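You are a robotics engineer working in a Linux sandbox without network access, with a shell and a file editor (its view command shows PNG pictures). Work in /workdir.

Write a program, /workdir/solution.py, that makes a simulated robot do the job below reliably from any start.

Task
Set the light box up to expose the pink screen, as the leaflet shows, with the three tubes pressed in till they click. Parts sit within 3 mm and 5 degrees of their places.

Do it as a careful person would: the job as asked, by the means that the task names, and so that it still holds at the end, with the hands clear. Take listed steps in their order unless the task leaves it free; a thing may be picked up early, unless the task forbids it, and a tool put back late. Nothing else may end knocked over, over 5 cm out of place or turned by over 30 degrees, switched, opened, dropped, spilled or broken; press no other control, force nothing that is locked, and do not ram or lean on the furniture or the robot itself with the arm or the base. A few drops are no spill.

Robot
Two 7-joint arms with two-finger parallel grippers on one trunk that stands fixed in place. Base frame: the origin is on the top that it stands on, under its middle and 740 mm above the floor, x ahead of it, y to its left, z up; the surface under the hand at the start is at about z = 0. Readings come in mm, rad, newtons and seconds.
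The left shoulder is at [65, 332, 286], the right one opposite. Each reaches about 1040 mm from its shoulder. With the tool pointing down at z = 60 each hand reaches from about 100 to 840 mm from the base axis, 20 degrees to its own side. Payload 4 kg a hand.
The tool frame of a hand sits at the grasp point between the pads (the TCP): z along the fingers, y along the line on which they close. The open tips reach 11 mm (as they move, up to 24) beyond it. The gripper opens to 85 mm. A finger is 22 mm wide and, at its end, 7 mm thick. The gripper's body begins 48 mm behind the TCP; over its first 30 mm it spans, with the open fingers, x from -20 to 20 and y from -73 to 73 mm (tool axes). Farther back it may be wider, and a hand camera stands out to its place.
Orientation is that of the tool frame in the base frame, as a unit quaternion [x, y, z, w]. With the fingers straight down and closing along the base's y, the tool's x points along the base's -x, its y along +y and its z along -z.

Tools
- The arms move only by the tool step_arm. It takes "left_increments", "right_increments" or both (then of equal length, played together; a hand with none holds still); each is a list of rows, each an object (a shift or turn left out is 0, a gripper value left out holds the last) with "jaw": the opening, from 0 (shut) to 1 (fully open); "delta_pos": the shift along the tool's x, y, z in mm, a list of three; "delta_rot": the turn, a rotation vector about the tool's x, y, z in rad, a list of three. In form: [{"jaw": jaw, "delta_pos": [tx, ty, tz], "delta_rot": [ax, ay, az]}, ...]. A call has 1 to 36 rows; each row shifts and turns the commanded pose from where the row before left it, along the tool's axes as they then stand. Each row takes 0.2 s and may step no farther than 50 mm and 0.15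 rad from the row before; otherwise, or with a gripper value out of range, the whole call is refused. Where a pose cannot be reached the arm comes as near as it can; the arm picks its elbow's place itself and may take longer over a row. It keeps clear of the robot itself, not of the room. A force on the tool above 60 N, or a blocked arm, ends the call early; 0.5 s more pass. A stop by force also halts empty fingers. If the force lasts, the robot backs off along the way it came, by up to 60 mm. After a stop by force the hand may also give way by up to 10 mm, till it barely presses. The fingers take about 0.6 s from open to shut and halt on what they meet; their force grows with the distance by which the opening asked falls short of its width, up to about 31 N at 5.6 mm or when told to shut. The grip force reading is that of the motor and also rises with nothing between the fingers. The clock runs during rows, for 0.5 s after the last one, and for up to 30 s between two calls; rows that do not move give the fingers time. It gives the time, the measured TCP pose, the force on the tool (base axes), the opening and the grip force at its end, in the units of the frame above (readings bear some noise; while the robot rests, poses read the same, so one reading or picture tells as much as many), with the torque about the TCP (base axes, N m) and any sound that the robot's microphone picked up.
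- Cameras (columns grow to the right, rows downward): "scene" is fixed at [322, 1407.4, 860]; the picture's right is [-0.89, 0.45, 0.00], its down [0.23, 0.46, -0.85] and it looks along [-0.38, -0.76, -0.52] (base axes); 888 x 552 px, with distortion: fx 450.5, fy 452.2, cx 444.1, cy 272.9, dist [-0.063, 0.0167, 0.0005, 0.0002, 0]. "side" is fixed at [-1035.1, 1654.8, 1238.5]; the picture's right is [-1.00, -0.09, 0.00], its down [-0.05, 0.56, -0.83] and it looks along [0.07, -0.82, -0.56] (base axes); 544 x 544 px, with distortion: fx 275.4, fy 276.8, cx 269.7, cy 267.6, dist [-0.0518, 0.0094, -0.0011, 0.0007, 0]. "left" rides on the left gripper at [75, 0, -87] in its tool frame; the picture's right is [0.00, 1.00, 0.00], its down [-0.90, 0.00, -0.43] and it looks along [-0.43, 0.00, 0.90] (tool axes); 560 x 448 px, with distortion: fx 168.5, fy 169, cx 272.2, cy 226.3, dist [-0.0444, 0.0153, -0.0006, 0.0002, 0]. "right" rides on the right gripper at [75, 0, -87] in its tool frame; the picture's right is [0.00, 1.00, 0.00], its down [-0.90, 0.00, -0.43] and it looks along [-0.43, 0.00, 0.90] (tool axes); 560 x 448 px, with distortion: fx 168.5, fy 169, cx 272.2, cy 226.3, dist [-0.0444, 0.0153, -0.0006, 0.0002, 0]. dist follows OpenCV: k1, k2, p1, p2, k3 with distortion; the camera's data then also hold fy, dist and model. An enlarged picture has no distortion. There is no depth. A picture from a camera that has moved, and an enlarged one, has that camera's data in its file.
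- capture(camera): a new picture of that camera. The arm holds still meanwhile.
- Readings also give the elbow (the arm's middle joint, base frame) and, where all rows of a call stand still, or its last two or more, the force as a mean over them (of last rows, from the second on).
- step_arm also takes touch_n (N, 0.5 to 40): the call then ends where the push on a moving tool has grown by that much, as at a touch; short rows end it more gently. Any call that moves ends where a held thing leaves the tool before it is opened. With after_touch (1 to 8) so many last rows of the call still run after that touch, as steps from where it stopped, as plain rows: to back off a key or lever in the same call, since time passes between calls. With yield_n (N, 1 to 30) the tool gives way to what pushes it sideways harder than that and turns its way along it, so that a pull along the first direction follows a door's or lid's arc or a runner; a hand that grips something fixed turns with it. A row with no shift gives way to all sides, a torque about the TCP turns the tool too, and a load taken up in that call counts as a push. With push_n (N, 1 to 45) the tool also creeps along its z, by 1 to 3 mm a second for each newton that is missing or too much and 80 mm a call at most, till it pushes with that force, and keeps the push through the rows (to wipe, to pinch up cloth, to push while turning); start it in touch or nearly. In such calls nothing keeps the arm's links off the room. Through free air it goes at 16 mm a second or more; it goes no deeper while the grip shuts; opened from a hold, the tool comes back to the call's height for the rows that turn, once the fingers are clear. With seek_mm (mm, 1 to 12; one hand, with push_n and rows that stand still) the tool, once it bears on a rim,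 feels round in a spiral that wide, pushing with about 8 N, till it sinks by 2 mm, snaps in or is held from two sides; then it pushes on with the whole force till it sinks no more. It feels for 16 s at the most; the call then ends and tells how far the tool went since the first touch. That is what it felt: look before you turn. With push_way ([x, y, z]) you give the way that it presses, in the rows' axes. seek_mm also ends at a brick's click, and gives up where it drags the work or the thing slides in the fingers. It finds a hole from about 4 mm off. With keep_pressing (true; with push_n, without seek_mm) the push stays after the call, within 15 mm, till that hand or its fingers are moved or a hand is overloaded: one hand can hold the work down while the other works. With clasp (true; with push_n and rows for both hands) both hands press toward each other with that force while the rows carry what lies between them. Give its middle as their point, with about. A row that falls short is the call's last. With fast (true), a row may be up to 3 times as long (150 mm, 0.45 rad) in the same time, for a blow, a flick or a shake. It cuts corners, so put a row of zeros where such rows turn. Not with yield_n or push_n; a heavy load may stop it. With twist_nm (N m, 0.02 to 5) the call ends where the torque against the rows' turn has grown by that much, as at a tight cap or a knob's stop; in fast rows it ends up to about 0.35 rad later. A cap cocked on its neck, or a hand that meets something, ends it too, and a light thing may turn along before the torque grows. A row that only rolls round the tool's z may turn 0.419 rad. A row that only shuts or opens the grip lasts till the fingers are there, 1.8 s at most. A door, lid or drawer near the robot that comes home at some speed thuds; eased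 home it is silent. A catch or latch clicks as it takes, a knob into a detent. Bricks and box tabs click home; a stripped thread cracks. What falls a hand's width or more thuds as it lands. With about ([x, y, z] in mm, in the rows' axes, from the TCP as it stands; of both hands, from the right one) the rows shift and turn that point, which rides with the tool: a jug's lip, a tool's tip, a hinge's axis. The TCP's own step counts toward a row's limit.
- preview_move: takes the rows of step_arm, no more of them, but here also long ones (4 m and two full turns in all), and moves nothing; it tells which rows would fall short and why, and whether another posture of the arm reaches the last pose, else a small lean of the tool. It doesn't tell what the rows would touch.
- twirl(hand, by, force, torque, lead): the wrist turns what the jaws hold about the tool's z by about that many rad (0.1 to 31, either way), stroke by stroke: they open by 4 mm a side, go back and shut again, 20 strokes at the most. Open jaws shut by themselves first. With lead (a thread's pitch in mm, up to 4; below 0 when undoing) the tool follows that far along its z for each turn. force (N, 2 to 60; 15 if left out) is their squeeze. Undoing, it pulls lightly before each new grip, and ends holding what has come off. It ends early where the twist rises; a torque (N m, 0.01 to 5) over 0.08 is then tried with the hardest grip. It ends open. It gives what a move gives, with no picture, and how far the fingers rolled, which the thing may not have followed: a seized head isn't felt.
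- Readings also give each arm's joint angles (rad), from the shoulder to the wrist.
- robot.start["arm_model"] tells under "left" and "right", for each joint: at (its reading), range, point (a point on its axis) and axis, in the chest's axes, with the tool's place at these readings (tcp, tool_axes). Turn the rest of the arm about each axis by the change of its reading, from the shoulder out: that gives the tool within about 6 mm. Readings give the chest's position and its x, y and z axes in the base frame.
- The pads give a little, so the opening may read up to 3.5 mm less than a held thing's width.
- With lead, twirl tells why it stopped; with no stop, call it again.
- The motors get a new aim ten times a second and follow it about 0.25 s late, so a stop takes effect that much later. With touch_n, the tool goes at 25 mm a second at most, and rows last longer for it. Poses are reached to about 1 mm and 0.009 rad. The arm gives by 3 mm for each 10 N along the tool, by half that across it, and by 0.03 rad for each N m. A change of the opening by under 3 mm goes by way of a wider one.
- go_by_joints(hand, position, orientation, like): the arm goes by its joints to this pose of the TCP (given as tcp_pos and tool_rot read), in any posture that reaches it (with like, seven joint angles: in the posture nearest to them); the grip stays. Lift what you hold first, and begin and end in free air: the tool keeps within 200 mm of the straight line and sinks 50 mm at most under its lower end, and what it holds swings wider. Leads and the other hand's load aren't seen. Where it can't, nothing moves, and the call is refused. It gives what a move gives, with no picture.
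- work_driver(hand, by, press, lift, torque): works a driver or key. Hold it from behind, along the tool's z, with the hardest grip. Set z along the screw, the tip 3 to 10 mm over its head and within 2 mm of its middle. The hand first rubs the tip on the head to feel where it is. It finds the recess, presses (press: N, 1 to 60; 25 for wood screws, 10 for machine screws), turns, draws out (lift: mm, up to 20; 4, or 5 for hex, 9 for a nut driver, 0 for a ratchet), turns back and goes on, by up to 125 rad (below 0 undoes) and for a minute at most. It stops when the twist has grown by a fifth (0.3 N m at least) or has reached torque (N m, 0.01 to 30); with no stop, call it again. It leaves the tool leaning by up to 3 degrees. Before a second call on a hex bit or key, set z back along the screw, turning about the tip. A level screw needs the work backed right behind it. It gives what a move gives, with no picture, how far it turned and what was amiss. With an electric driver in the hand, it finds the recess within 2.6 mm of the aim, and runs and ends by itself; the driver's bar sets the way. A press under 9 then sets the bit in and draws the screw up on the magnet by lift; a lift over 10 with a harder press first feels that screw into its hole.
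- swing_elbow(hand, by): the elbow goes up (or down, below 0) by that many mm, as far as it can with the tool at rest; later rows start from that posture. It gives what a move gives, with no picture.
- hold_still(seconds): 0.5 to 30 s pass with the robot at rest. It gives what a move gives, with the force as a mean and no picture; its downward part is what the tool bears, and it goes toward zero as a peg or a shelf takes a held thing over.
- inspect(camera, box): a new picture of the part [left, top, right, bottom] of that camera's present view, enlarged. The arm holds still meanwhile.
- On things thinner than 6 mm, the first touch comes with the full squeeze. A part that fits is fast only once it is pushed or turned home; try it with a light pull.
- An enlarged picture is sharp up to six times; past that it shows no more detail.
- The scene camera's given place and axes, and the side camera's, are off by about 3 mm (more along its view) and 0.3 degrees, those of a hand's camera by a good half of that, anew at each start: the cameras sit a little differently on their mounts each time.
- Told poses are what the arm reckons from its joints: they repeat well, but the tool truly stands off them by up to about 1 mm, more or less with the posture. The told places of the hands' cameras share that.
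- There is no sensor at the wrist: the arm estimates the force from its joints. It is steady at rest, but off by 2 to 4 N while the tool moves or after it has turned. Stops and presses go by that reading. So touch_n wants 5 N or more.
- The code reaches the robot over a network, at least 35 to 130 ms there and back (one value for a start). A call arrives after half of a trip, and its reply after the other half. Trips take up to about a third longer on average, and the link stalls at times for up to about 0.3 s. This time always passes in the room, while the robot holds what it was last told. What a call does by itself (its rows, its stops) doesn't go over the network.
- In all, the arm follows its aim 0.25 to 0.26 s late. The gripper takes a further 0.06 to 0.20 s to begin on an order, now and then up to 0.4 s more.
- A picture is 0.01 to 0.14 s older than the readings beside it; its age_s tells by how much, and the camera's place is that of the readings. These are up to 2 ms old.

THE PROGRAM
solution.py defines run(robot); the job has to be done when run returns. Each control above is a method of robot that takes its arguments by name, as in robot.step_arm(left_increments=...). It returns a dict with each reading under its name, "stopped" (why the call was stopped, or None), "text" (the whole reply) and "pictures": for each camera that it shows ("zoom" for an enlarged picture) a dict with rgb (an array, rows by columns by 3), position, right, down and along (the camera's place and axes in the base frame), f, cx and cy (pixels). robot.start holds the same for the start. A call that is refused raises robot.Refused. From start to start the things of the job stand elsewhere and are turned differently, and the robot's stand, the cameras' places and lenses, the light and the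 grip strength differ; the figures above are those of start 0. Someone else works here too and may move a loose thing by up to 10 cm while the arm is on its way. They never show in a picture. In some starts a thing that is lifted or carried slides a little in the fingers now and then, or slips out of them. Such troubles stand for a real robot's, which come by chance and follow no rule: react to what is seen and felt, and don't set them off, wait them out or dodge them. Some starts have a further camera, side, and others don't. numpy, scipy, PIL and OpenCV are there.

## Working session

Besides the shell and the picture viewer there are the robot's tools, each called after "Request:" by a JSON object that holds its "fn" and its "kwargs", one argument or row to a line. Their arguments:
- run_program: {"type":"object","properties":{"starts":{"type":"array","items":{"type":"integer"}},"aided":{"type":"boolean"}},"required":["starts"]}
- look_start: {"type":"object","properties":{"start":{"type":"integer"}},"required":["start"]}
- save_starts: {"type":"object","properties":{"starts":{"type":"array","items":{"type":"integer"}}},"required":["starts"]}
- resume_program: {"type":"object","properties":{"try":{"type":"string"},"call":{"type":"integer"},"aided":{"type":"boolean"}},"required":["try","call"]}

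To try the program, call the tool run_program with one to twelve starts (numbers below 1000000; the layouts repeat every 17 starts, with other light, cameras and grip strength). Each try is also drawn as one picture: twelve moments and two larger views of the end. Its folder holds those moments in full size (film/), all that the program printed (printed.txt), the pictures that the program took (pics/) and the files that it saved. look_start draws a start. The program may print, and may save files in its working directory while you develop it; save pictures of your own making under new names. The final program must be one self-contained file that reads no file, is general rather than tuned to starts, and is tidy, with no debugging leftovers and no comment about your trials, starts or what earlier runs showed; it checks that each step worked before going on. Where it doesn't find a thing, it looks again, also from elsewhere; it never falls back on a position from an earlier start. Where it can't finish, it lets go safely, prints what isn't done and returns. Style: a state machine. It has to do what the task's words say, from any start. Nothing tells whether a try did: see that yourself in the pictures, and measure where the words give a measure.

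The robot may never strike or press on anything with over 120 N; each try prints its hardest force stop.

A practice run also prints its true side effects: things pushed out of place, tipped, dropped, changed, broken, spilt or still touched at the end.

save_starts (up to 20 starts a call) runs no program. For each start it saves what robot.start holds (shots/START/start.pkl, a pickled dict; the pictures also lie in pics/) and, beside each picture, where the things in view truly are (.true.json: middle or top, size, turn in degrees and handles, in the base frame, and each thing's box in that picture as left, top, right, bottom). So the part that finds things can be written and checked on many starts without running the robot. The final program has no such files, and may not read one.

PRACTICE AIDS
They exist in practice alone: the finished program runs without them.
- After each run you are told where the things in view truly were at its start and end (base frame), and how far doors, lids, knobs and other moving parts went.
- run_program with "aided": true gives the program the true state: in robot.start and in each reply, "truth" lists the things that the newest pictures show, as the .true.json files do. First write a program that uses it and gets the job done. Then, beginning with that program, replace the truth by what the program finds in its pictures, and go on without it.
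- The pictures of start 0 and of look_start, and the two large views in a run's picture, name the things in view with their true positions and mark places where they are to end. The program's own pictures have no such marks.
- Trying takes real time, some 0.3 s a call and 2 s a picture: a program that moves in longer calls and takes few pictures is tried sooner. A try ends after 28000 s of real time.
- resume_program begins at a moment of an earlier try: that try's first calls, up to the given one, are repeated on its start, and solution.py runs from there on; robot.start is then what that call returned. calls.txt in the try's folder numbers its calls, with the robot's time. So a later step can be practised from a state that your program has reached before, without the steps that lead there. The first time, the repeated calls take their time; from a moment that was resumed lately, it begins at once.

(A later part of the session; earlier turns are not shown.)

```bash
cd /workdir && ls && wc -l src/* && cat src/p1_geometry.py src/p2_shapes.py
```

```text
dev
pics
runs
shots
solution.py
src
start0
   78 src/p1_geometry.py
  290 src/p2_shapes.py
  245 src/p3_vision.py
  235 src/p4_planning.py
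  107 src/p5_arm.py
  393 src/p6_job.py
 1348 total
"""Sets up the light box: tubes, film glass, pink screen, pressure pad and ring weights.

Lengths are in mm, angles in rad unless a name says degrees, poses are 4 x 4 matrices
in the robot's base frame. A part's own frame lies in the middle of its underside with
x along its length; a tube's lies in its centre.
"""
import itertools
from collections import Counter, namedtuple
from functools import cached_property, lru_cache

import cv2
import numpy as np
from scipy.ndimage import gaussian_filter1d
from scipy.spatial.transform import Rotation

X, Y, Z = np.eye(3)
HANDS = ("left", "right")


class Trouble(Exception):
    """A step did not go as planned."""


# ---------------------------------------------------------------- poses

def make_pose(rotation=np.eye(3), position=(0, 0, 0)):
    pose = np.eye(4)
    pose[:3, :3], pose[:3, 3] = rotation, position
    return pose


def shift(x=0.0, y=0.0, z=0.0):
    return make_pose(position=(x, y, z))


def turn(axis, angle):
    return make_pose(cv2.Rodrigues(np.asarray(axis, float) * angle)[0])


def inverse(pose):
    return make_pose(pose[:3, :3].T, -pose[:3, :3].T @ pose[:3, 3])


def apply(pose, points):
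    return np.asarray(points, float) @ pose[:3, :3].T + pose[:3, 3]


def unit(vectors):
    return vectors / np.maximum(np.linalg.norm(vectors, axis=-1, keepdims=True), 1e-9)


def yaw_of(pose):
    return np.arctan2(pose[1, 0], pose[0, 0])


def tilt_of(pose):
    return np.arccos(np.clip(pose[2, 2], -1, 1))


def rotation_between(a, b):
    """The rotation vector from a to b, in a's axes."""
    return Rotation.from_matrix(a[:3, :3].T @ b[:3, :3]).as_rotvec()


def gap_between(a, b):
    """How far two poses differ: (mm, rad)."""
    return np.linalg.norm(a[:3, 3] - b[:3, 3]), np.linalg.norm(rotation_between(a, b))


def blend(a, b, share):
    pose = a @ turn(rotation_between(a, b), share)
    pose[:3, 3] = a[:3, 3] + share * (b[:3, 3] - a[:3, 3])
    return pose


def pointing_down(x, y, z, yaw):
    """The tool upright, with its camera on the side opposite to the direction yaw."""
    return shift(x, y, z) @ turn(Z, yaw) @ turn(Y, np.pi)


# ---------------------------------------------------------------- shapes

def grid(*ranges, step):
    """Points that fill a block given by its (low, high) ranges."""
    axes = [np.linspace(low, high, int(np.ceil((high - low) / step)) + 1) for low, high in ranges]
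    return np.stack(np.meshgrid(*axes), -1).reshape(-1, 3)


def mirrored(points):
    """The points with their mirror images in x and y."""
    return np.concatenate([np.asarray(points, float) * (a, b, 1) for a in (1, -1) for b in (1, -1)])


class Shape:
    """A thing's solids, the edges that show in pictures and its spots of known colour."""

    def __init__(self, name, top=0.0, turns=(0,)):
        self.name = name
        self.top = top                        # height of the face by which it is found
        self.turns = np.radians(turns)        # the yaws that are tried in a search
        self.blocks, self.panes, self.rods, self.spots = [], [], [], []
        self.edges = np.empty((0, 3, 3))      # point, tangent, way to the darker side if known

    def block(self, x, y, z, clear=False):
        (self.panes if clear else self.blocks).append(np.sort(np.array([x, y, z], float)))

    def frame(self, outer, inner, z):
        for side in (1, -1):
            self.block((side * inner[0], side * outer[0]), (-outer[1], outer[1]), z)
            self.block((-outer[0], outer[0]), (side * inner[1], side * outer[1]), z)

    def rod(self, centre, axis, radius, length):
        self.rods.append((np.array(centre, float), axis, radius, length / 2))

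    def line(self, start, end, darker=(0, 0, 0), step=7.0):
        start, end = np.array(start, float), np.array(end, float)
        count = max(4, int(np.linalg.norm(end - start) / step))
        rows = [(start + share * (end - start), unit(end - start), darker)
                for share in (np.arange(count) + 0.5) / count]
        self.edges = np.concatenate([self.edges, rows])

    def rectangle(self, half, z, dark_inside=0, step=7.0):
        x, y = half
        for side in (1, -1):
            self.line((2 - x, side * y, z), (x - 2, side * y, z), -side * dark_inside * Y, step)
            self.line((side * x, 2 - y, z), (side * x, y - 2, z), -side * dark_inside * X, step)

    def circle(self, centre, axis, radius, count, dark_inside=0):
        angles = (np.arange(count)[:, None] + 0.5) * 2 * np.pi / count
        out = np.cos(angles) * Y + np.sin(angles) * np.cross(axis, Y)
        rows = np.stack([centre + radius * out, np.cross(axis, out), -dark_inside * out], 1)
        self.edges = np.concatenate([self.edges, rows])

    def spot(self, colour, points, wanted=True):
        self.spots.append((colour, np.array(points, float), wanted))

    @cached_property
    def bounds(self):
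        ends = [np.stack([centre - size, centre + size], 1) for centre, axis, radius, half in self.rods
                for size in [axis * half + (1 - axis) * radius]]
        ends = np.array(ends + self.blocks + self.panes or [np.zeros((3, 2))])
        return np.stack([ends[:, :, 0].min(0), ends[:, :, 1].max(0)], 1)

    @cached_property
    def skin(self):
        """Points all over the thing, for tests of clearance."""
        points = [grid(*block, step=12) for block in self.blocks + self.panes]
        for centre, axis, radius, half in self.rods:
            round_it = [apply(turn(axis, k * np.pi / 6), radius * Y) for k in range(12)] + [np.zeros(3)]
            points += [centre + along * axis + round_it
                       for along in np.linspace(-half, half, int(half / 3) + 2)]
        return np.concatenate(points)

    def distance(self, points, opaque_only=False):
        """How far points in the thing's frame lie outside it at least; below 0 inside."""
        def outside(block, p):
            gaps = np.maximum(block[:, 0] - p, p - block[:, 1])
            return np.maximum(np.maximum(gaps[:, 0], gaps[:, 1]), gaps[:, 2])

        result = outside(self.bounds, points)
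        near = result < (0 if opaque_only else 60)
        if near.any():
            p = points[near]
            gaps = [outside(block, p) for block in self.blocks + ([] if opaque_only else self.panes)]
            for centre, axis, radius, half in self.rods:
                along = (p - centre) @ axis
                across = np.sqrt(np.abs(((p - centre) ** 2).sum(1) - along ** 2))
                gaps.append(np.maximum(np.abs(along) - half, across - radius))
            result[near] = np.min(gaps, 0)
        return result

    def edges_from(self, eye):
        """The edges together with the outlines of the round solids as seen from eye."""
        rows = [self.edges]
        for centre, axis, radius, half in self.rods:
            toward = (eye - centre) * (1 - axis)
            share = radius / max(np.linalg.norm(toward), radius)
            toward = unit(toward)
            for side in (1, -1):
                out = share * toward + side * np.sqrt(1 - share ** 2) * np.cross(axis, toward)
                rows.append([(centre + radius * out + along * axis, axis, np.zeros(3))
                             for along in np.linspace(2 - half, half - 2, int(half / 2.5) + 1)])
        return np.concatenate(rows)


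RIM, PIN_TOP, PIN_X, PIN_Y = 52.0, 65.0, 108.0, 40.0
CLIP_ROWS, CLIP_HEIGHT = (0.0, 44.0, -44.0), 30.0
PANE_TOP, MESH_TOP, PAD_TOP, PEG_X, PEG_TOP = 5.0, 1.0, 28.0, 38.0, 68.0
HALF_TURN, FULL_TURN = np.arange(0, 180, 4), np.arange(0, 360, 4)


def light_box():
    shape = Shape("light box", RIM, HALF_TURN)
    shape.frame((120, 85), (96.6, 73.6), (0, RIM - 0.4))
    shape.rectangle((120, 85), RIM - 0.4)
    shape.rectangle((96.8, 73.8), RIM - 0.4)
    shape.rectangle((120, 85), 0.5, dark_inside=1)
    for side in (1, -1):
        shape.rod((side * PIN_X, PIN_Y, (RIM + PIN_TOP - 1) / 2), Z, 3.9, PIN_TOP - 1 - RIM)
        shape.circle((side * PIN_X, PIN_Y, PIN_TOP - 1), Z, 3.7, 8)
        for row in CLIP_ROWS:
            shape.block((side * 73, side * 85), (row - 11, row + 11), (0, 43))
            for jaw in (1, -1):
                shape.block((side * 57, side * 69), (row + jaw * 9, row + jaw * 14), (0, 39))
    rim = mirrored([(108, y, RIM) for y in (10, 25, 60, 75)] + [(x, 79, RIM) for x in (15, 45, 75)])
    shape.spot("grey", rim)
    shape.spot("light", rim, wanted=False)
    shape.spot("grey", mirrored([(x, 22, RIM - 10) for x in (10, 30, 50)]))
    return shape


def lamp_tube():
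    shape = Shape("tube", 0, HALF_TURN)
    shape.rod((0, 0, 0), X, 7.5, 108)
    for side in (1, -1):
        shape.rod((side * 62.7, 0, 0), X, 8, 17.6)
        shape.circle((side * 53.8, 0, 0), X, 7.9, 16)
        shape.circle((side * 71.6, 0, 0), X, 7.9, 16)
    shape.spot("purple", [(x, 0, 8) for x in range(-48, 49, 8)])
    shape.spot("purple", mirrored([(x, 15, 0) for x in (10, 25, 40)]), wanted=False)
    shape.spot("purple", mirrored([(x, 1, 8) for x in (64, 68)]), wanted=False)
    return shape


def film_glass():
    shape = Shape("film glass", 16, HALF_TURN)
    shape.frame((120, 85), (96, 73), (0, 16))
    shape.block((-96, 96), (-73, 73), (0, PANE_TOP), clear=True)
    shape.rectangle((120, 84.8), 16)
    shape.rectangle((95.9, 73), 16)
    shape.rectangle((120, 85), 0, step=14)
    for side in (1, -1):
        shape.circle((side * PIN_X, PIN_Y, 16), Z, 4.5, 12, dark_inside=1)
    bars = mirrored([(108, y, 16) for y in (10, 25, 60, 75)] + [(x, 79, 16) for x in (15, 45, 75)])
    shape.spot("grey", bars)
    shape.spot("dark", [(side * PIN_X, PIN_Y, 16) for side in (1, -1)])
    shape.spot("dark", [(side * PIN_X, -PIN_Y, 16) for side in (1, -1)], wanted=False)
    return shape


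def pink_screen():
    shape = Shape("screen", 24, HALF_TURN)
    shape.frame((94.5, 71.5), (74.5, 51.5), (0, 24))
    shape.block((-74.5, 74.5), (-51.5, 51.5), (0, MESH_TOP))
    shape.rectangle((94.5, 71.5), 24)
    shape.rectangle((74.8, 51.8), 24)
    shape.rectangle((94.5, 71.5), 1, step=14)
    shape.rectangle((74.5, 51.5), MESH_TOP + 0.7, step=14)
    shape.spot("pink", mirrored([(x, y, MESH_TOP) for x in (10, 30, 50) for y in (10, 28)]))
    shape.spot("wood", mirrored([(85, y, 24) for y in (15, 45)] + [(x, 62, 24) for x in (20, 60)]))
    return shape


def pressure_pad():
    shape = Shape("pad", PAD_TOP, HALF_TURN)
    shape.block((-72.6, 72.6), (-49.6, 49.6), (2, 20))
    shape.block((-70, 70), (-47, 47), (0, PAD_TOP))
    shape.rectangle((70, 47), PAD_TOP, step=5)
    shape.rectangle((72.6, 49.6), 2, dark_inside=1, step=10)
    for side in (1, -1):
        shape.rod((side * PEG_X, 0, (PAD_TOP + PEG_TOP - 1) / 2), Z, 7.7, PEG_TOP - 1 - PAD_TOP)
        shape.circle((side * PEG_X, 0, PEG_TOP - 1), Z, 7.8, 16)
    shape.spot("wood", mirrored([(x, y, PAD_TOP) for x in (10, 35, 60) for y in (20, 38)]))
    shape.spot("dark", mirrored([(73, y, 12) for y in (10, 25, 40)] + [(x, 50, 12) for x in (15, 35, 55)]))
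    return shape


def ring_weight():
    shape = Shape("ring", 28)
    shape.rod((0, 0, 14), Z, 21, 28)
    shape.circle((0, 0, 28), Z, 21, 32)
    shape.circle((0, 0, 28), Z, 8.6, 20, dark_inside=1)
    shape.circle((0, 0, 0), Z, 21, 24)
    face = mirrored([(14, 4, 28), (10.5, 10.5, 28), (4, 14, 28)])
    shape.spot("grey", face)
    shape.spot("dark", mirrored([(2.5, 2.5, 28)]))
    shape.spot("dark", face, wanted=False)
    return shape


def board(name, half, cradles=()):
    shape = Shape(name, 9, np.arange(-110, -69, 2))
    shape.block((-half[0], half[0]), (-half[1], half[1]), (0, 9))
    shape.rectangle(half, 9, dark_inside=1, step=12)
    for x, y in cradles:
        shape.block((x - 3, x + 3), (y - 11.5, y + 11.5), (9, 12))
        for side in (1, -1):
            shape.block((x - 3, x + 3), (y + side * 8.5, y + side * 11.5), (9, 23))
    along_y, along_x = np.arange(10, half[1], 20), np.arange(10, half[0], 20)
    for inset, wanted in ((8, True), (-8, False)):
        shape.spot("brown", mirrored([(half[0] - inset, y, 9) for y in along_y]
                                     + [(x, half[1] - inset, 9) for x in along_x]), wanted)
    return shape


def leaflet():
    shape = Shape("leaflet", 10, np.arange(-110, -69, 2))
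    foot, rise = -96, np.array([0, 186, 265])
    for share in np.linspace(0, 1, 15)[:-1]:
        shape.block((-210, 210), (foot + share * rise[1], -foot), (0, share * rise[2] + 20))
    shape.line((-208, foot, 1), (208, foot, 1), -Y, step=12)
    for side in (1, -1):
        shape.line((side * 210, foot, 0), (side * 210, foot, 0) + 0.8 * rise, step=12)
    shape.spot("paper", [(x, foot, 0) + 0.04 * rise for x in range(-200, 201, 20)])
    shape.spot("paper", [(x, foot - 12, 0) for x in range(-200, 201, 20)], wanted=False)
    shape.spot("paper", [(x, foot, 0) + 0.04 * rise for x in (-235, -225, 225, 235)], wanted=False)
    return shape


def open_fingers():
    """The outline of the fully open gripper in the tool frame."""
    shape = Shape("fingers")
    outline = [((-10.97, 42.92, 3.27), (-10.98, 42.9, -22.24), Y), ((4.95, 42.44, 10.09), (-5.05, 42.52, 10.24), Y),
               ((17.01, 28.46, -50.61), (17.14, 21.21, -59.12), Y), ((11.87, 73.96, -43.56), (12.06, 70.71, -67.64), -Y),
               ((-12.23, 62.24, -42.86), (-12.4, 59.09, -67.52), Y), ((16.81, 36.24, -59.86), (16.8, 28.54, -68.91), -Y),
               ((9.92, 6.61, -48.73), (9.73, 12.12, -48.33), -Z), ((8.52, 32.81, -68.47), (8.23, 35.18, -71.45), -Y)]
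    for start, end, darker in outline:
        for flip in (np.array([1, 1, 1]), np.array([1, -1, 1])):
            shape.line(start * flip, end * flip, darker * flip, np.linalg.norm(np.subtract(end, start)) / 8.5)
    return shape


def robot_stand():
    """The arms' columns and the mast between them."""
    shape = Shape("stand")
    shape.rod((0, 0, 45), Z, 46, 90)
    shape.block((-250, 25), (-35, 35), (90, 800))
    for side in (1, -1):
        shape.rod((60, side * 330, 170), Z, 48, 340)
    return shape


BOX, TUBE, GLASS, SCREEN, PAD, RING = (light_box(), lamp_tube(), film_glass(), pink_screen(),
                                       pressure_pad(), ring_weight())
TUBE_BOARD = board("tube board", (130, 155), [(x, y) for x in (-60, 60) for y in (-51.5, -93.5, -135.5)])
PAD_BOARD = board("pad board", (125, 155))
LEAFLET, FINGERS, STAND = leaflet(), open_fingers(), robot_stand()


class Thing:
    """A shape at a pose, with how well the pictures bore that out (0 to 1)."""

    def __init__(self, shape, pose, score=1.0):
        self.shape, self.pose, self.score = shape, pose, score

    @property
    def position(self):
        return self.pose[:3, 3]

    def distance(self, points, opaque_only=False):
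        return self.shape.distance(apply(inverse(self.pose), points), opaque_only)


def finger_reach(opening):
    """How far the fingertips stand beyond the TCP."""
    return 24.3 - 57.15 + np.sqrt(57.15 ** 2 - (opening / 2 - 5.5) ** 2)


def gripper_blocks(opening):
    """The fingers, their links and the palm as blocks in the tool frame."""
    w, tip = opening / 2, finger_reach(opening)
    finger = [((-11, 11), (w, w + 7), (tip - 38, tip)),
              ((-8, 8), (w + 7, w + 13), (tip - 40, tip - 6.5)),
              ((-15, 15), (w, w + 27), (tip - 48, tip - 39)),
              ((-19, 19), (w / 2, min(w + 42, 75)), (tip - 62, tip - 48)),
              ((-19, 19), (w / 2, 66 + w / 4.7), (-88, tip - 62))]
    other = [(x, (-y[1], -y[0]), z) for x, y, z in finger]
    return finger + other + [((-19, 19), (-42, 42), (-93, -46))]
```

```bash
cd /workdir && cat src/p3_vision.py
```

```text
# ---------------------------------------------------------------- pictures

NOMINAL_MOUNT = make_pose(np.array([[0, 1, 0], [-0.9025, 0, -0.4307], [-0.4307, 0, 0.9025]]).T, (75.1, 0, -87.5))
RAY_STEPS = np.array([1.5, 3, 5, 8, 11, 15, 19, 24, 30, 37, 45, 54, 64, 75, 87, 100])


def ramp(values, low, high):
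    return np.clip((values - low) / (high - low), 0, 1)


def sample(image, pixels):
    """The image's values at pixel positions of any array shape."""
    flat = pixels.reshape(len(pixels), -1, 2).astype(np.float32)
    values = cv2.remap(image, flat, None, cv2.INTER_LINEAR, borderMode=cv2.BORDER_REPLICATE)
    return values.reshape(pixels.shape[:-1] + image.shape[2:])


class View:
    """A hand camera's picture, with the camera's pose and what the gripper hides."""
    MASK_SCALE, MASK_MIDDLE = 170, 320

    def __init__(self, picture, tool, mount, opening=None):
        self.pose = tool @ mount
        self.eye = self.pose[:3, 3]
        self.rgb = picture["rgb"]
        self.tones = 16 * np.sqrt(self.rgb.astype(np.float32))
        self.focus = np.array([picture["f"], picture.get("fy", picture["f"])])
        self.middle = np.array([picture["cx"], picture["cy"]])
        self.dist = np.zeros(5) if picture.get("dist") is None else picture["dist"]
        self.hidden = np.zeros((2 * self.MASK_MIDDLE,) * 2, np.uint8)
        for block in [] if opening is None else gripper_blocks(opening):
            corners = apply(inverse(mount), list(itertools.product(*block)))
            outline = self.MASK_MIDDLE + self.MASK_SCALE * corners[:, :2] / corners[:, 2:]
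            cv2.fillConvexPoly(self.hidden, cv2.convexHull(np.rint(outline).astype(np.int32)), 1)
        self.hidden = cv2.dilate(self.hidden, np.ones((5, 5), np.uint8))

    def slopes(self, points):
        local = apply(inverse(self.pose), points)
        return np.clip(local[..., :2] / np.maximum(local[..., 2:], 1.0), -5, 5)

    def pixels(self, points):
        x, y = np.moveaxis(self.slopes(points), -1, 0)
        k1, k2, p1, p2, k3 = self.dist
        r2 = x * x + y * y
        bend = 1 + r2 * (k1 + r2 * (k2 + r2 * k3))
        bent = np.stack([x * bend + 2 * p1 * x * y + p2 * (r2 + 2 * x * x),
                         y * bend + 2 * p2 * x * y + p1 * (r2 + 2 * y * y)], -1)
        return self.middle + self.focus * bent

    def shows(self, points, things=()):
        """Which points lie in the picture and behind neither the gripper nor these things."""
        pixels = self.pixels(points)
        shown = ((pixels > 3) & (pixels < np.array(self.rgb.shape[1::-1]) - 4)).all(-1)
        cells = (self.MASK_MIDDLE + self.MASK_SCALE * self.slopes(points)).astype(int).clip(0, len(self.hidden) - 1)
        shown &= self.hidden[cells[..., 1], cells[..., 0]] == 0
        for thing in things:
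            if shown.any():
                rays = points[shown, None] + unit(self.eye - points[shown])[:, None] * RAY_STEPS[:, None]
                gaps = thing.distance(rays.reshape(-1, 3), opaque_only=True)
                shown[shown] = gaps.reshape(len(rays), -1).min(1) > -0.2
        return shown

    @cached_property
    def colours(self):
        """For each named colour, how much each pixel has of it, judged against the table's wood."""
        logs = np.log(cv2.GaussianBlur(self.rgb.astype(np.float32), (0, 0), 0.7) + 4)
        tints = np.dstack([logs[..., 0] - logs[..., 1], logs[..., 2] - logs[..., 1], logs.mean(2)])
        wood = tints[(abs(tints[..., 0] - 0.2) < 0.15) & (abs(tints[..., 1] + 0.33) < 0.15)]
        wood = np.median(wood[wood[:, 2] >= np.median(wood[:, 2])], 0) if len(wood) > 500 else (0.19, -0.33, 4.95)
        red, blue, light = np.moveaxis((tints - wood).astype(np.float32), 2, 0)
        neutral = ramp(blue, 0.08, 0.18) * ramp(blue, 0.55, 0.45) * ramp(red, 0.05, -0.04) * ramp(red, -0.35, -0.28)
        return {"grey": neutral,
                "paper": neutral * ramp(light, -0.35, -0.1),
                "purple": ramp(blue, 0.45, 0.65) * ramp(red, 0.32, 0.24) * ramp(red, -0.2, -0.1),
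                "pink": ramp(blue, 0.3, 0.45) * ramp(red, 0.12, 0.28),
                "wood": ramp(abs(blue + 0.03), 0.2, 0.12) * ramp(abs(red - 0.03), 0.15, 0.1) * ramp(light, -0.6, -0.3),
                "brown": ramp(red - blue - light / 3, 0.1, 0.22) * ramp(red, 0.3, 0.2) * ramp(red, 0.0, 0.04),
                "dark": ramp(light, -0.7, -1.2),
                "light": ramp(light, -0.2, 0.0)}


# ---------------------------------------------------------------- fitting shapes to pictures

def edge_matches(view, thing, others, reach, keep=4):
    """The steps in the picture within reach (mm) of each of the thing's visible edge points.

    Gives, a row for each point: how it moves across its edge with the six changes of the
    pose, the steps' offsets and strengths, and the width of a pixel there.
    """
    eye = apply(inverse(thing.pose), view.eye)
    edges = thing.shape.edges_from(eye)
    across = np.cross(edges[:, 1], unit(edges[:, 0] - eye))
    usable = (np.linalg.norm(across, axis=1) > 0.3) & view.shows(apply(thing.pose, edges[:, 0]), [thing, *others])
    if not usable.any():
        return np.empty((0, 6)), np.empty((0, keep)), np.empty((0, keep)), np.empty(0)
    points, tangents, darker = np.moveaxis(edges[usable], 1, 0)
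    across = unit(across[usable])
    pixels, ahead, aside = (view.pixels(apply(thing.pose, points + 0.1 * way)) for way in (0, tangents, across))
    along = unit(ahead - pixels)
    normal = along[:, ::-1] * (1, -1)
    scale = ((aside - pixels) * normal).sum(1) / 0.1
    normal, scale = normal * np.sign(scale)[:, None], np.abs(scale)
    span = int(np.clip(reach * np.median(scale), 3, 45)) + 3
    steps = np.arange(-span, span + 0.1, 0.5)
    strips = (pixels[:, None, None] + normal[:, None, None] * steps[:, None, None]
              + along[:, None, None] * np.array([-1.5, 0, 1.5])[:, None])
    slope = 2 * gaussian_filter1d(sample(view.tones, strips).mean(2), 1.5, axis=1, order=1)
    brightening = slope.mean(2)
    size = np.sqrt(brightening ** 2 + 4 * ((slope - brightening[..., None]) ** 2).mean(2))
    size *= brightening * np.sign((darker * across).sum(1))[:, None] <= 0
    before, at, after = size[:, 3:-5], size[:, 4:-4], size[:, 5:-3]
    peaks = np.where((at > before) & (at >= after), at, 0)
    offsets = steps[4:-4] + 0.25 * (before - after) / np.minimum(before - 2 * at + after, -1e-6)
    best = np.argsort(-peaks, 1)[:, :keep]
    peaks, offsets = (np.take_along_axis(values, best, 1) for values in (peaks, offsets))
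    return (np.hstack([across, np.cross(points, across)]), offsets.clip(-span, span) / scale[:, None],
            peaks ** 2 / (peaks ** 2 + 4.0 ** 2), 1 / scale)


def nudged(pose, change):
    return pose @ shift(*change[:3]) @ turn(change[3:], 1.0)


def fit(thing, views, spread, others=(), slack=0.2):
    """The thing at the pose near its own at which its edges lie best on those in the views.

    spread holds the expected errors of the pose in the thing's axes (3 in mm, 3 in degrees),
    slack (mm) how far the views may disagree. The score is the share of edge points found.
    """
    spread = np.r_[spread[:3], np.radians(spread[3:])] + 1e-4
    lever = np.abs(thing.shape.edges[:, 0]).max()
    reach = 2 * np.hypot(spread[:3].max(), 0.7 * lever * spread[3:].max())
    pose, score = thing.pose, 0.0
    for reach, tries in ((reach, 40), (reach / 3, 8), (0, 1)):
        found = [edge_matches(view, Thing(thing.shape, pose), others, reach + 2 * slack) for view in views]
        motion, offsets, strength, pixel = (np.concatenate(parts) for parts in zip(*found))
        if len(motion) < 15:
            return Thing(thing.shape, thing.pose, 0.0)
        drift = np.r_[apply(inverse(pose), thing.position), rotation_between(pose, thing.pose)]
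        changes = np.random.default_rng(0).normal(size=(tries, 6)) * spread * (1 if tries > 8 else 0.3)
        changes[0] = 0
        noise = np.hypot(0.5 * pixel, slack)
        for blur in reach / 5 * 0.7 ** np.arange(10):
            width = np.hypot(noise, blur)
            misses = offsets - (changes @ motion.T)[..., None]
            likely = strength * np.exp(-0.5 * (misses / width[:, None]) ** 2)
            weights = 0.25 * likely / (likely.sum(2, keepdims=True) + 0.15) / noise[:, None] ** 2
            normal = (motion.T * weights.sum(2)[:, None]) @ motion + np.diag(spread ** -2)
            changes = np.linalg.solve(normal, ((weights * offsets).sum(2) @ motion + drift / spread ** 2)[..., None])[..., 0]
        merit = 0.25 * np.log(likely.max(2) + 0.15).sum(1) - 0.5 * (((changes - drift) / spread) ** 2).sum(1)
        pose, score = nudged(pose, changes[merit.argmax()]), likely[merit.argmax()].max(1).mean()
    return Thing(thing.shape, pose, score)


def colour_match(thing, views, others=()):
    """How well the thing's spots have their colours in the views (0 to 1)."""
    shares = []
    for colour, points, wanted in thing.shape.spots:
        points = apply(thing.pose, points)
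        values = [sample(view.colours[colour], view.pixels(points[shown])) for view in views
                  for shown in [view.shows(points, [thing, *others])] if shown.any()]
        if values:
            share = np.concatenate(values).mean()
            shares.append(0.1 + 0.9 * (share if wanted else 1 - share))
    return float(np.exp(np.log(shares).mean())) if shares else 0.0


def calibrate_mount(pictures):
    """Where a camera sits on its hand, from the outline of the open gripper in its pictures."""
    views = [View(picture, np.eye(4), NOMINAL_MOUNT) for picture in pictures]
    fingers = fit(Thing(FINGERS, np.eye(4)), views, (1.5, 1.5, 2.2, 0.15, 0.15, 0.15), slack=0.08)
    return inverse(fingers.pose) @ NOMINAL_MOUNT if fingers.score > 0.3 else NOMINAL_MOUNT


# ---------------------------------------------------------------- searching

CELL = 2.5
TABLE_AREA = ((-60, 760), (-720, 820))


def plan_view(views, area, height, colours):
    """The views merged into one from straight above: edge directions and colours, by cells."""
    xs, ys = (np.arange(low, high, CELL) for low, high in area)
    points = np.stack(np.meshgrid(xs, ys, [height], indexing="ij"), -1)[:, :, 0]
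    layers, total = np.zeros(points.shape[:2] + (2 + len(colours),), np.float32), 1e-4
    for view in views:
        pixels = view.pixels(points)
        weight = view.shows(points) * unit(view.eye - points)[..., 2].clip(0) ** 6
        tones = cv2.GaussianBlur(sample(view.tones, pixels), (0, 0), 0.6)
        dx, dy = np.gradient(tones, axis=(0, 1))
        doubled = np.dstack([(dx * dx - dy * dy).mean(2), (2 * dx * dy).mean(2)])
        doubled /= np.linalg.norm(doubled, axis=2, keepdims=True) + 6.0 ** 2
        layers += weight[..., None] * np.dstack([doubled] + [sample(view.colours[name], pixels) for name in colours])
        total = total + weight[..., None]
    return cv2.GaussianBlur((layers / total).astype(np.float32), (0, 0), 0.8)


def stencil(shape, yaw, colours):
    """What plan_view holds around the shape when it lies at that yaw."""
    edges = shape.edges_from(1000 * Z)
    edges = edges[(abs(edges[:, 0, 2] - shape.top) < 10) & (abs(edges[:, 1, 2]) < 0.5)]
    angles = 2 * (np.arctan2(edges[:, 1, 1], edges[:, 1, 0]) + yaw)
    marks = [(edges[:, 0], 0, -np.cos(angles) / len(edges)), (edges[:, 0], 1, -np.sin(angles) / len(edges))]
    marks += [(points, 2 + colours.index(colour), (2 if wanted else -2) / len(points) / len(shape.spots))
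              for colour, points, wanted in shape.spots]
    half = int(max(np.hypot(*points[:, :2].T).max() for points, _, _ in marks) / CELL) + 2
    cells = np.zeros((2 + len(colours), 2 * half + 1, 2 * half + 1), np.float32)
    for points, layer, weights in marks:
        rows, columns = np.rint(half + apply(turn(Z, yaw), points)[:, :2] / CELL).astype(int).T
        np.add.at(cells[layer], (rows, columns), weights)
    return cells


def likely_poses(shape, views, area, level, count):
    """The best few poses of the shape, lying flat with its origin at that level."""
    colours = sorted({colour for colour, _, _ in shape.spots})
    layers = np.moveaxis(plan_view(views, area, level + shape.top, colours), 2, 0).copy()
    match = np.array([sum(cv2.filter2D(layer, -1, cells, borderType=cv2.BORDER_CONSTANT)
                          for layer, cells in zip(layers, stencil(shape, yaw, colours))) for yaw in shape.turns])
    best, poses = match.max(0), []
    for _ in range(count):
        row, column = np.unravel_index(best.argmax(), best.shape)
        yaw = shape.turns[match[:, row, column].argmax()]
        poses.append(shift(area[0][0] + row * CELL, area[1][0] + column * CELL, level) @ turn(Z, yaw))
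        cv2.circle(best, (int(column), int(row)), 6 if shape in (TUBE, RING) else 12, -1.0, -1)
    return poses


def best_views(thing, views, count=3):
    """The views that show the thing most fully and from nearest."""
    points = apply(thing.pose, thing.shape.edges[:, 0])
    worth = [view.shows(points).mean() / np.linalg.norm(view.eye - thing.position) ** 2 for view in views]
    return [views[i] for i in np.argsort(worth)[::-1][:count] if worth[i] > 0]


def confirm(thing, views, spread, others=()):
    """The thing fitted to the best of the views and scored by its edges and colours."""
    views = best_views(thing, views)
    if not views:
        return Thing(thing.shape, thing.pose, 0.0)
    fitted = fit(thing, views, spread, others, slack=0.6 if len(views) > 1 else 0.25)
    fitted.score *= colour_match(fitted, views, others)
    return fitted
```

```bash
cd /workdir && cat src/p4_planning.py src/p5_arm.py
```

```text
# ---------------------------------------------------------------- reach and clearance

def posture(hand, tool):
    """The arm's joint angles for that tool pose with the elbow up, or None if out of reach."""
    side = 1 if hand == "left" else -1
    wrist = apply(tool, -309.5 * Z) - (60, side * 330, 286)
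    span, heading = np.linalg.norm(wrist), np.arctan2(wrist[1], wrist[0])
    if not 255 < span < 718:
        return None
    elbow = np.arccos((span ** 2 - 420 ** 2 - 314 ** 2) / (2 * 420 * 314))
    shoulder = np.arccos(wrist[2] / span) - np.arctan2(314 * np.sin(elbow), 420 + 314 * np.cos(elbow))
    rest = (turn(Z, heading) @ turn(Y, shoulder + elbow))[:3, :3].T @ tool[:3, :3]
    return np.array([-side * heading, shoulder, 0, elbow, side * np.arctan2(rest[1, 2], rest[0, 2]),
                     np.arccos(rest[2, 2].clip(-1, 1)), side * np.arctan2(-rest[2, 1], rest[2, 0])])


def strain(hand, tool):
    """How awkward that pose is for the arm: 0 with all joints free, infinite at their limits."""
    joints = posture(hand, tool)
    if joints is None:
        return np.inf
    nearness = np.array([ramp(abs(joints[0]), 1.7, 2.6), ramp(joints[3], 2.25, 2.5), ramp(joints[3], 0.9, 0.3),
                         ramp(abs(joints[4]), 1.0, 2.4), ramp(joints[5], 0.45, 0.12), ramp(joints[5], 1.7, 2.0),
                         ramp(abs(joints[6]), 2.3, 2.85)])
    return np.inf if nearness.max() >= 1 else 2 * (nearness ** 2).sum()


@lru_cache(maxsize=64)
def hand_points(opening):
    """Points all over the hand and wrist in the tool frame, and the room that each needs."""
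    tip = finger_reach(opening)
    camera_parts = [((-56, -33), (-17, 17), (-122, -85)), ((40, 99), (-20, 20), (-140, -82)),
                    ((0, 80), (-46, 46), (-165, -140))]
    points = np.concatenate([grid(*block, step=4.5 if block[2][1] > tip - 10 else 13)
                             for block in gripper_blocks(opening) + camera_parts])
    wrist = -np.arange(125, 340, 20)[:, None] * Z
    room = np.r_[np.minimum(0.8 + 0.05 * (tip - points[:, 2]), 6), np.full(len(wrist), 48)]
    return np.r_[points, wrist], room


def room_around(points, things, needed=0.0):
    """The least room that these points have to spare over the table and beside the things."""
    gaps = [points[:, 2]] + [thing.distance(points) for thing in things]
    return float((np.min(gaps, 0) - needed).min())


def hand_room(tool, opening, things):
    points, room = hand_points(round(opening))
    return room_around(apply(tool, points), things, room)


def raised(pose, height):
    return shift(z=height) @ pose


def backed_off(tool, distance):
    return tool @ shift(z=-distance)


def sweep(start, goal, long_way, timing, bulge):
    """Poses from start to goal; the tool turns about the vertical the short or the long way."""
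    *_, z, w = Rotation.from_matrix(goal[:3, :3] @ start[:3, :3].T).as_quat(canonical=True)
    yaw = 2 * np.arctan2(z, w)
    yaw -= np.copysign(2 * np.pi, yaw) * long_way
    unturned = turn(Z, -yaw) @ goal
    distance, angle = gap_between(start, goal)
    poses = []
    for share in np.linspace(0, 1, int(max((distance + bulge) / 20, max(angle, abs(yaw)) / 0.1)) + 2):
        turned = np.interp(share, (0, 0.5, 1), (0, timing, 1))
        pose = turn(Z, yaw * turned) @ blend(start, unturned, turned)
        pose[:3, 3] = start[:3, 3] + share * (goal[:3, 3] - start[:3, 3]) + bulge * np.sin(np.pi * share) * X
        poses.append(pose)
    return poses


def route(hand, start, goal, opening, things, load=None, lowest=0.0):
    """Poses that lead the hand to goal well clear of all things, or None.

    load is the held thing in the tool frame; the TCP travels no lower than lowest.
    """
    def room(tool):
        spare = hand_room(tool, opening, things)
        return spare if load is None else min(spare, room_around(apply(tool @ load.pose, load.shape.skin), things))

    def wanted(tool):
        return min(12.0, *(spare - 1 + 0.1 * gap_between(tool, end)[0] for end, spare in at_ends))

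    at_ends = [(start, room(start)), (goal, room(goal))]
    levels = sorted({max(lowest, min(start[2, 3], goal[2, 3]) + extra) for extra in (0, 25, 50, 80, 120, 170, 230)})
    for level, bulge, timing, long_way in itertools.product(levels, (0, 80, 170, -70), (0.5, 0.1, 0.9), (0, 1)):
        ends = [raised(pose, max(0, level - pose[2, 3])) for pose in (start, goal)]
        poses = sweep(*ends, long_way, timing, bulge)
        limit_free = all(strain(hand, pose) < np.inf for pose in poses[2:])
        if limit_free and all(room(pose) > wanted(pose) for pose in poses):
            return poses + [goal]
    return None


# ---------------------------------------------------------------- grips

Grip = namedtuple("Grip", "cost pose width opening")
Plan = namedtuple("Plan", "cost hand grip goal")
HOVER = 70.0


def grip_at(cost, point, yaw, depth, width, gap, pitch=0, roll=0):
    """A grip whose fingertips end depth beyond a point of the part; angles in degrees."""
    pose = (shift(*point) @ turn(Z, np.radians(yaw)) @ turn(Y, np.radians(180 + pitch)) @ turn(X, np.radians(roll))
            @ shift(z=depth - finger_reach(width)))
    return Grip(cost + (pitch / 16) ** 2 + (roll / 10) ** 2, pose, width, width + 2 * gap)


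def deepest(depth, pitch):
    """The depth at which a leaning fingertip's lower corner goes that deep."""
    return (depth - 11 * abs(np.sin(np.radians(pitch)))) / np.cos(np.radians(pitch))


@lru_cache(maxsize=None)
def grips_for(shape):
    """The ways to hold a part, the best first."""
    gaps = ((8, 0), (3.5, 1))
    if shape is TUBE:
        grips = [grip_at((x / 22) ** 2 + 0.8 * (5.5 - depth) + extra, (x, 0, 0), yaw, deepest(depth, pitch), 15, gap, pitch, roll)
                 for x in (0, 12, -12, 24, -24, 38, -38, 52, -52, 64, -64) for yaw in (0, 180) for depth in (5.5, 3)
                 for pitch in (0, 12, -12, 24, -24, 38, -38) for roll in (0, 12, -12) for gap, extra in gaps]
    elif shape is RING:
        grips = [grip_at(0.2 * (11 - depth) + extra, (0, 0, 17), yaw, deepest(depth, pitch), 42, gap, pitch)
                 for yaw in range(0, 360, 15) for depth in (11, 4) for pitch in (0, 15, -15, 30, -30, 45, -45)
                 for gap, extra in gaps]
    elif shape is PAD:
        grips = [grip_at(0.3 * (1 - side * np.cos(np.radians(yaw))) + extra, (side * PEG_X, 0, PEG_TOP - 15), yaw,
                         deepest(17, pitch), 15.4, gap, pitch)
                 for side in (1, -1) for yaw in range(0, 360, 30) for pitch in (0, 15, -15, 30, -30) for gap, extra in gaps]
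    else:
        bar, width, depth = (79, 12, 9.7) if shape is GLASS else (61.5, 20, 11.3)
        grips = [grip_at((x / 12) ** 2 + extra + 0.5 * (shape is GLASS and side < 0), (x, side * bar, shape.top), yaw,
                         deepest(depth, pitch), width, gap, pitch)
                 for side in (1, -1) for yaw in (0, 180) for x in (0, 12, -12, 25, -25)
                 for pitch in (0, 12, -12, 24, -24) for gap, extra in gaps]
    return sorted(grips, key=lambda grip: grip.cost)


def rolled_upright(pose, down=-Z):
    """A tube's pose rolled about its length so that its z is as opposed to down as it can be."""
    side = unit(np.cross(pose[:3, 0], down))
    return make_pose(np.stack([pose[:3, 0], side, np.cross(pose[:3, 0], side)], 1), pose[:3, 3])


def alike_poses(shape, pose):
    """The poses in which the part lies just as it does at pose."""
    yaws = range(0, 360, 30) if shape is RING else (0,) if shape in (GLASS, BOX) else (0, 180)
    return [pose @ turn(Z, np.radians(yaw)) for yaw in yaws]


def tool_for(shape, goal, grip_pose):
    """The tool's pose that brings a part held so to goal; a tube is rolled till the tool stands upright."""
    if shape is TUBE:
        goal = goal @ inverse(rolled_upright(np.eye(4), grip_pose[:3, 2]))
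    return goal @ grip_pose


def visit_cost(hand, tool, opening, things, rises):
    """How awkward it is to come to that tool pose and to leave it; infinite if the hand cannot."""
    poses = [tool, backed_off(tool, HOVER), raised(tool, rises)]
    cost = max(strain(hand, pose) for pose in poses)
    if cost == np.inf:
        return cost
    for pose in poses + [raised(tool, rises / 2)]:
        if hand_room(pose, opening, things) < 0:
            return np.inf
    beside = min(hand_room(raised(tool, 2) @ shift(*way), opening, things) for way in (2 * X + 2 * Y, -2 * X - 2 * Y))
    return cost + 1.5 * (beside < 0)


def best_goal(hand, shape, grip, goals, things):
    """The cheapest of the (cost, pose) goals for a part held in that grip, with its cost."""
    best = (np.inf, None)
    for cost, goal in goals:
        if cost < best[0]:
            cost += visit_cost(hand, tool_for(shape, goal, grip.pose), grip.width + 8, things, HOVER)
            best = min(best, (cost, goal), key=lambda pair: pair[0])
    return best


def plan_move(part, goals, others, ready=None, shunned=()):
    """The best hand, grip and goal for moving the part to one of the (cost, pose) goals, or None.

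    The ready hand is preferred; tool poses near the shunned ones, at which gripping has gone wrong, cost more.
    """
    best = Plan(np.inf, None, None, None)
    for grip in grips_for(part.shape):
        if grip.cost >= best.cost:
            break
        tool = part.pose @ grip.pose
        shun = sum(2.0 for pose in shunned for distance, angle in [gap_between(tool, pose)] if distance < 15 and angle < 0.35)
        for hand, side in zip(HANDS, (1, -1)):
            cost = grip.cost + shun + 0.4 * (hand != ready) + max(0, -side * tool[1, 3] / 300)
            cost += visit_cost(hand, tool, grip.opening, [part, *others], 40) if cost < best.cost else 0
            if cost < best.cost:
                extra, goal = best_goal(hand, part.shape, grip, goals, others)
                best = min(best, Plan(cost + extra, hand, grip, goal), key=lambda plan: plan.cost)
    return best if best.hand else None


def staging_goals(part, others):
    """(cost, pose) places on the bare table where the part can be put down to be gripped anew."""
    goals = []
    for x, y, yaw in itertools.product(range(170, 500, 40), range(-240, 361, 40), range(0, 360, 45)):
        pose = shift(x, y, 8 if part.shape is TUBE else 0) @ turn(Z, np.radians(yaw))
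        room = min(thing.distance(apply(pose, part.shape.skin[::3])).min() for thing in others)
        if room > 15:
            goals.append((np.linalg.norm(pose[:3, 3] - part.position) / 300 + 3 * ramp(room, 50, 15), pose))
    return sorted(goals, key=lambda goal: goal[0])[:40]


def plan_push(tube, others):
    """(hand, start, end) of the best push with shut fingers that slides a hemmed-in tube along its length."""
    flat = shift(*tube.position) @ turn(Z, yaw_of(tube.pose))
    best = (np.inf, None)
    for way, length in itertools.product((1, -1), (60, 110)):
        slide = [shift(*(share * way * length * flat[:3, 0])) for share in np.linspace(0, 1, 6)]
        tall = [thing for thing in others if thing.shape not in (TUBE_BOARD, PAD_BOARD)]
        if min(thing.distance(apply(step @ tube.pose, TUBE.skin)).min() for step in slide for thing in tall) < -1.5:
            continue
        free = room_around(apply(slide[-1] @ raised(tube.pose, 60), [(0, 0, -60), (way * 30, 0, -60)]) + (0, 0, 20), tall)
        for hand, yaw, aside, roll in itertools.product(HANDS, (0, 90, 180, 270), (0, 5, -5, 9, -9), (0, 10, -10)):
            behind = 72 + (11 if yaw % 180 == 0 else 13) + 5
            start = flat @ turn(X, np.radians(roll)) @ grip_at(0, (-way * behind, aside, 0), yaw, 3, 0, 0).pose
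            cost = abs(aside) / 5 + abs(roll) / 10 + (yaw % 180 > 0) - free / 10 + length / 200
            if cost < best[0]:
                cost += max(visit_cost(hand, step @ start, 0, others, 40) for step in slide)
                best = min(best, (cost, (hand, start, slide[-1] @ start)), key=lambda pair: pair[0])
    return best[1]


# ---------------------------------------------------------------- one arm

class Arm:
    """Moves one hand, works its gripper and takes pictures with its camera."""

    def __init__(self, robot, hand):
        self.robot, self.hand = robot, hand
        self.mount = NOMINAL_MOUNT
        self.parked = False
        self.reply = robot.start
        self.heard = []

    def reading(self, name):
        return self.reply[f"{self.hand}_{name}"]

    @property
    def pose(self):
        return make_pose(Rotation.from_quat(self.reading("tool_rot")).as_matrix(), self.reading("tcp_pos"))

    @property
    def width(self):
        return self.reading("width")

    @property
    def push(self):
        """The upward force on the tool."""
        return self.reading("contact_force")[2]

    def call(self, control, **arguments):
        try:
            self.reply = getattr(self.robot, control)(**arguments)
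        except self.robot.Refused as refusal:
            raise Trouble(f"{control} was refused: {refusal}") from refusal
        self.heard += [line for line in self.reply["text"].splitlines() if line.startswith("heard")]
        return self.reply["stopped"]

    def rest(self):
        self.call("hold_still", seconds=0.5)

    def follow(self, poses, step=25.0, **guard):
        """Leads the tool through the poses; tells whether a guard's touch ended that early."""
        rows, last = [], self.pose
        for pose in poses:
            distance, angle = gap_between(last, pose)
            count = int(np.ceil(max(distance / step, angle / 0.14) - 1e-3))
            for part in [blend(last, pose, (k + 1) / count) for k in range(count)]:
                rows.append({"delta_pos": apply(inverse(last), part[:3, 3]).tolist(),
                             "delta_rot": rotation_between(last, part).tolist()})
                last = part
        self.parked = False
        for first in range(0, len(rows), 36):
            stopped = self.call("step_arm", **{f"{self.hand}_increments": rows[first:first + 36]}, **guard)
            if stopped and guard and "as much as was asked" in stopped:
                return True
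            if stopped:
                raise Trouble(stopped)
        return False

    def go(self, *poses, within=1.5):
        """Moves through free air and makes sure that the tool arrives at the last pose."""
        self.follow(poses)
        for _ in range(3):
            distance, angle = gap_between(self.pose, poses[-1])
            if distance < within and angle < within / 120:
                return
            if distance > 25 or angle > 0.2:
                break
            self.follow(poses[-1:])
        distance, angle = gap_between(self.pose, poses[-1])
        if distance > 3 or angle > 0.03:
            raise Trouble(f"the {self.hand} hand fell {distance:.0f} mm and {np.degrees(angle):.0f} degrees short")

    def feel(self, goal, force=6.0):
        """Moves slowly toward goal till the push grows by that force; gives the way that is left."""
        self.follow([goal], step=3.0, touch_n=force)
        return gap_between(self.pose, goal)[0]

    def jump(self, goal):
        """Goes by the joints to a pose high over the table, with the elbow up."""
        joints = posture(self.hand, goal)
        self.parked = False
        stopped = self.call("go_by_joints", hand=self.hand, position=goal[:3, 3].tolist(),
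                            orientation=Rotation.from_matrix(goal[:3, :3]).as_quat().tolist(),
                            **({} if joints is None else {"like": joints.tolist()}))
        if stopped:
            raise Trouble(stopped)

    def set_jaws(self, opening):
        if abs(opening - self.width) > 1 or opening == 0:
            self.call("step_arm", **{f"{self.hand}_increments": [{"jaw": float(np.clip(opening / 85, 0, 1))}] * 2})

    def picture(self):
        self.rest()
        return self.robot.capture(camera=self.hand)["pictures"][self.hand]

    def look(self, closely_at=None):
        """A view from where the hand is, and an enlarged one of the points closely_at if given."""
        views = [View(self.picture(), self.pose, self.mount, self.width)]
        points = [] if closely_at is None else closely_at[views[0].shows(closely_at)]
        if len(points):
            pixels = views[0].pixels(points)
            low, high = (pixels.min(0) - 14).clip(0), np.minimum(pixels.max(0) + 14, views[0].rgb.shape[1::-1])
            zoom = self.robot.inspect(camera=self.hand, box=[int(value) for value in (*low, *high)])
            views.append(View(zoom["pictures"]["zoom"], self.pose, self.mount, self.width))
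        return views
```

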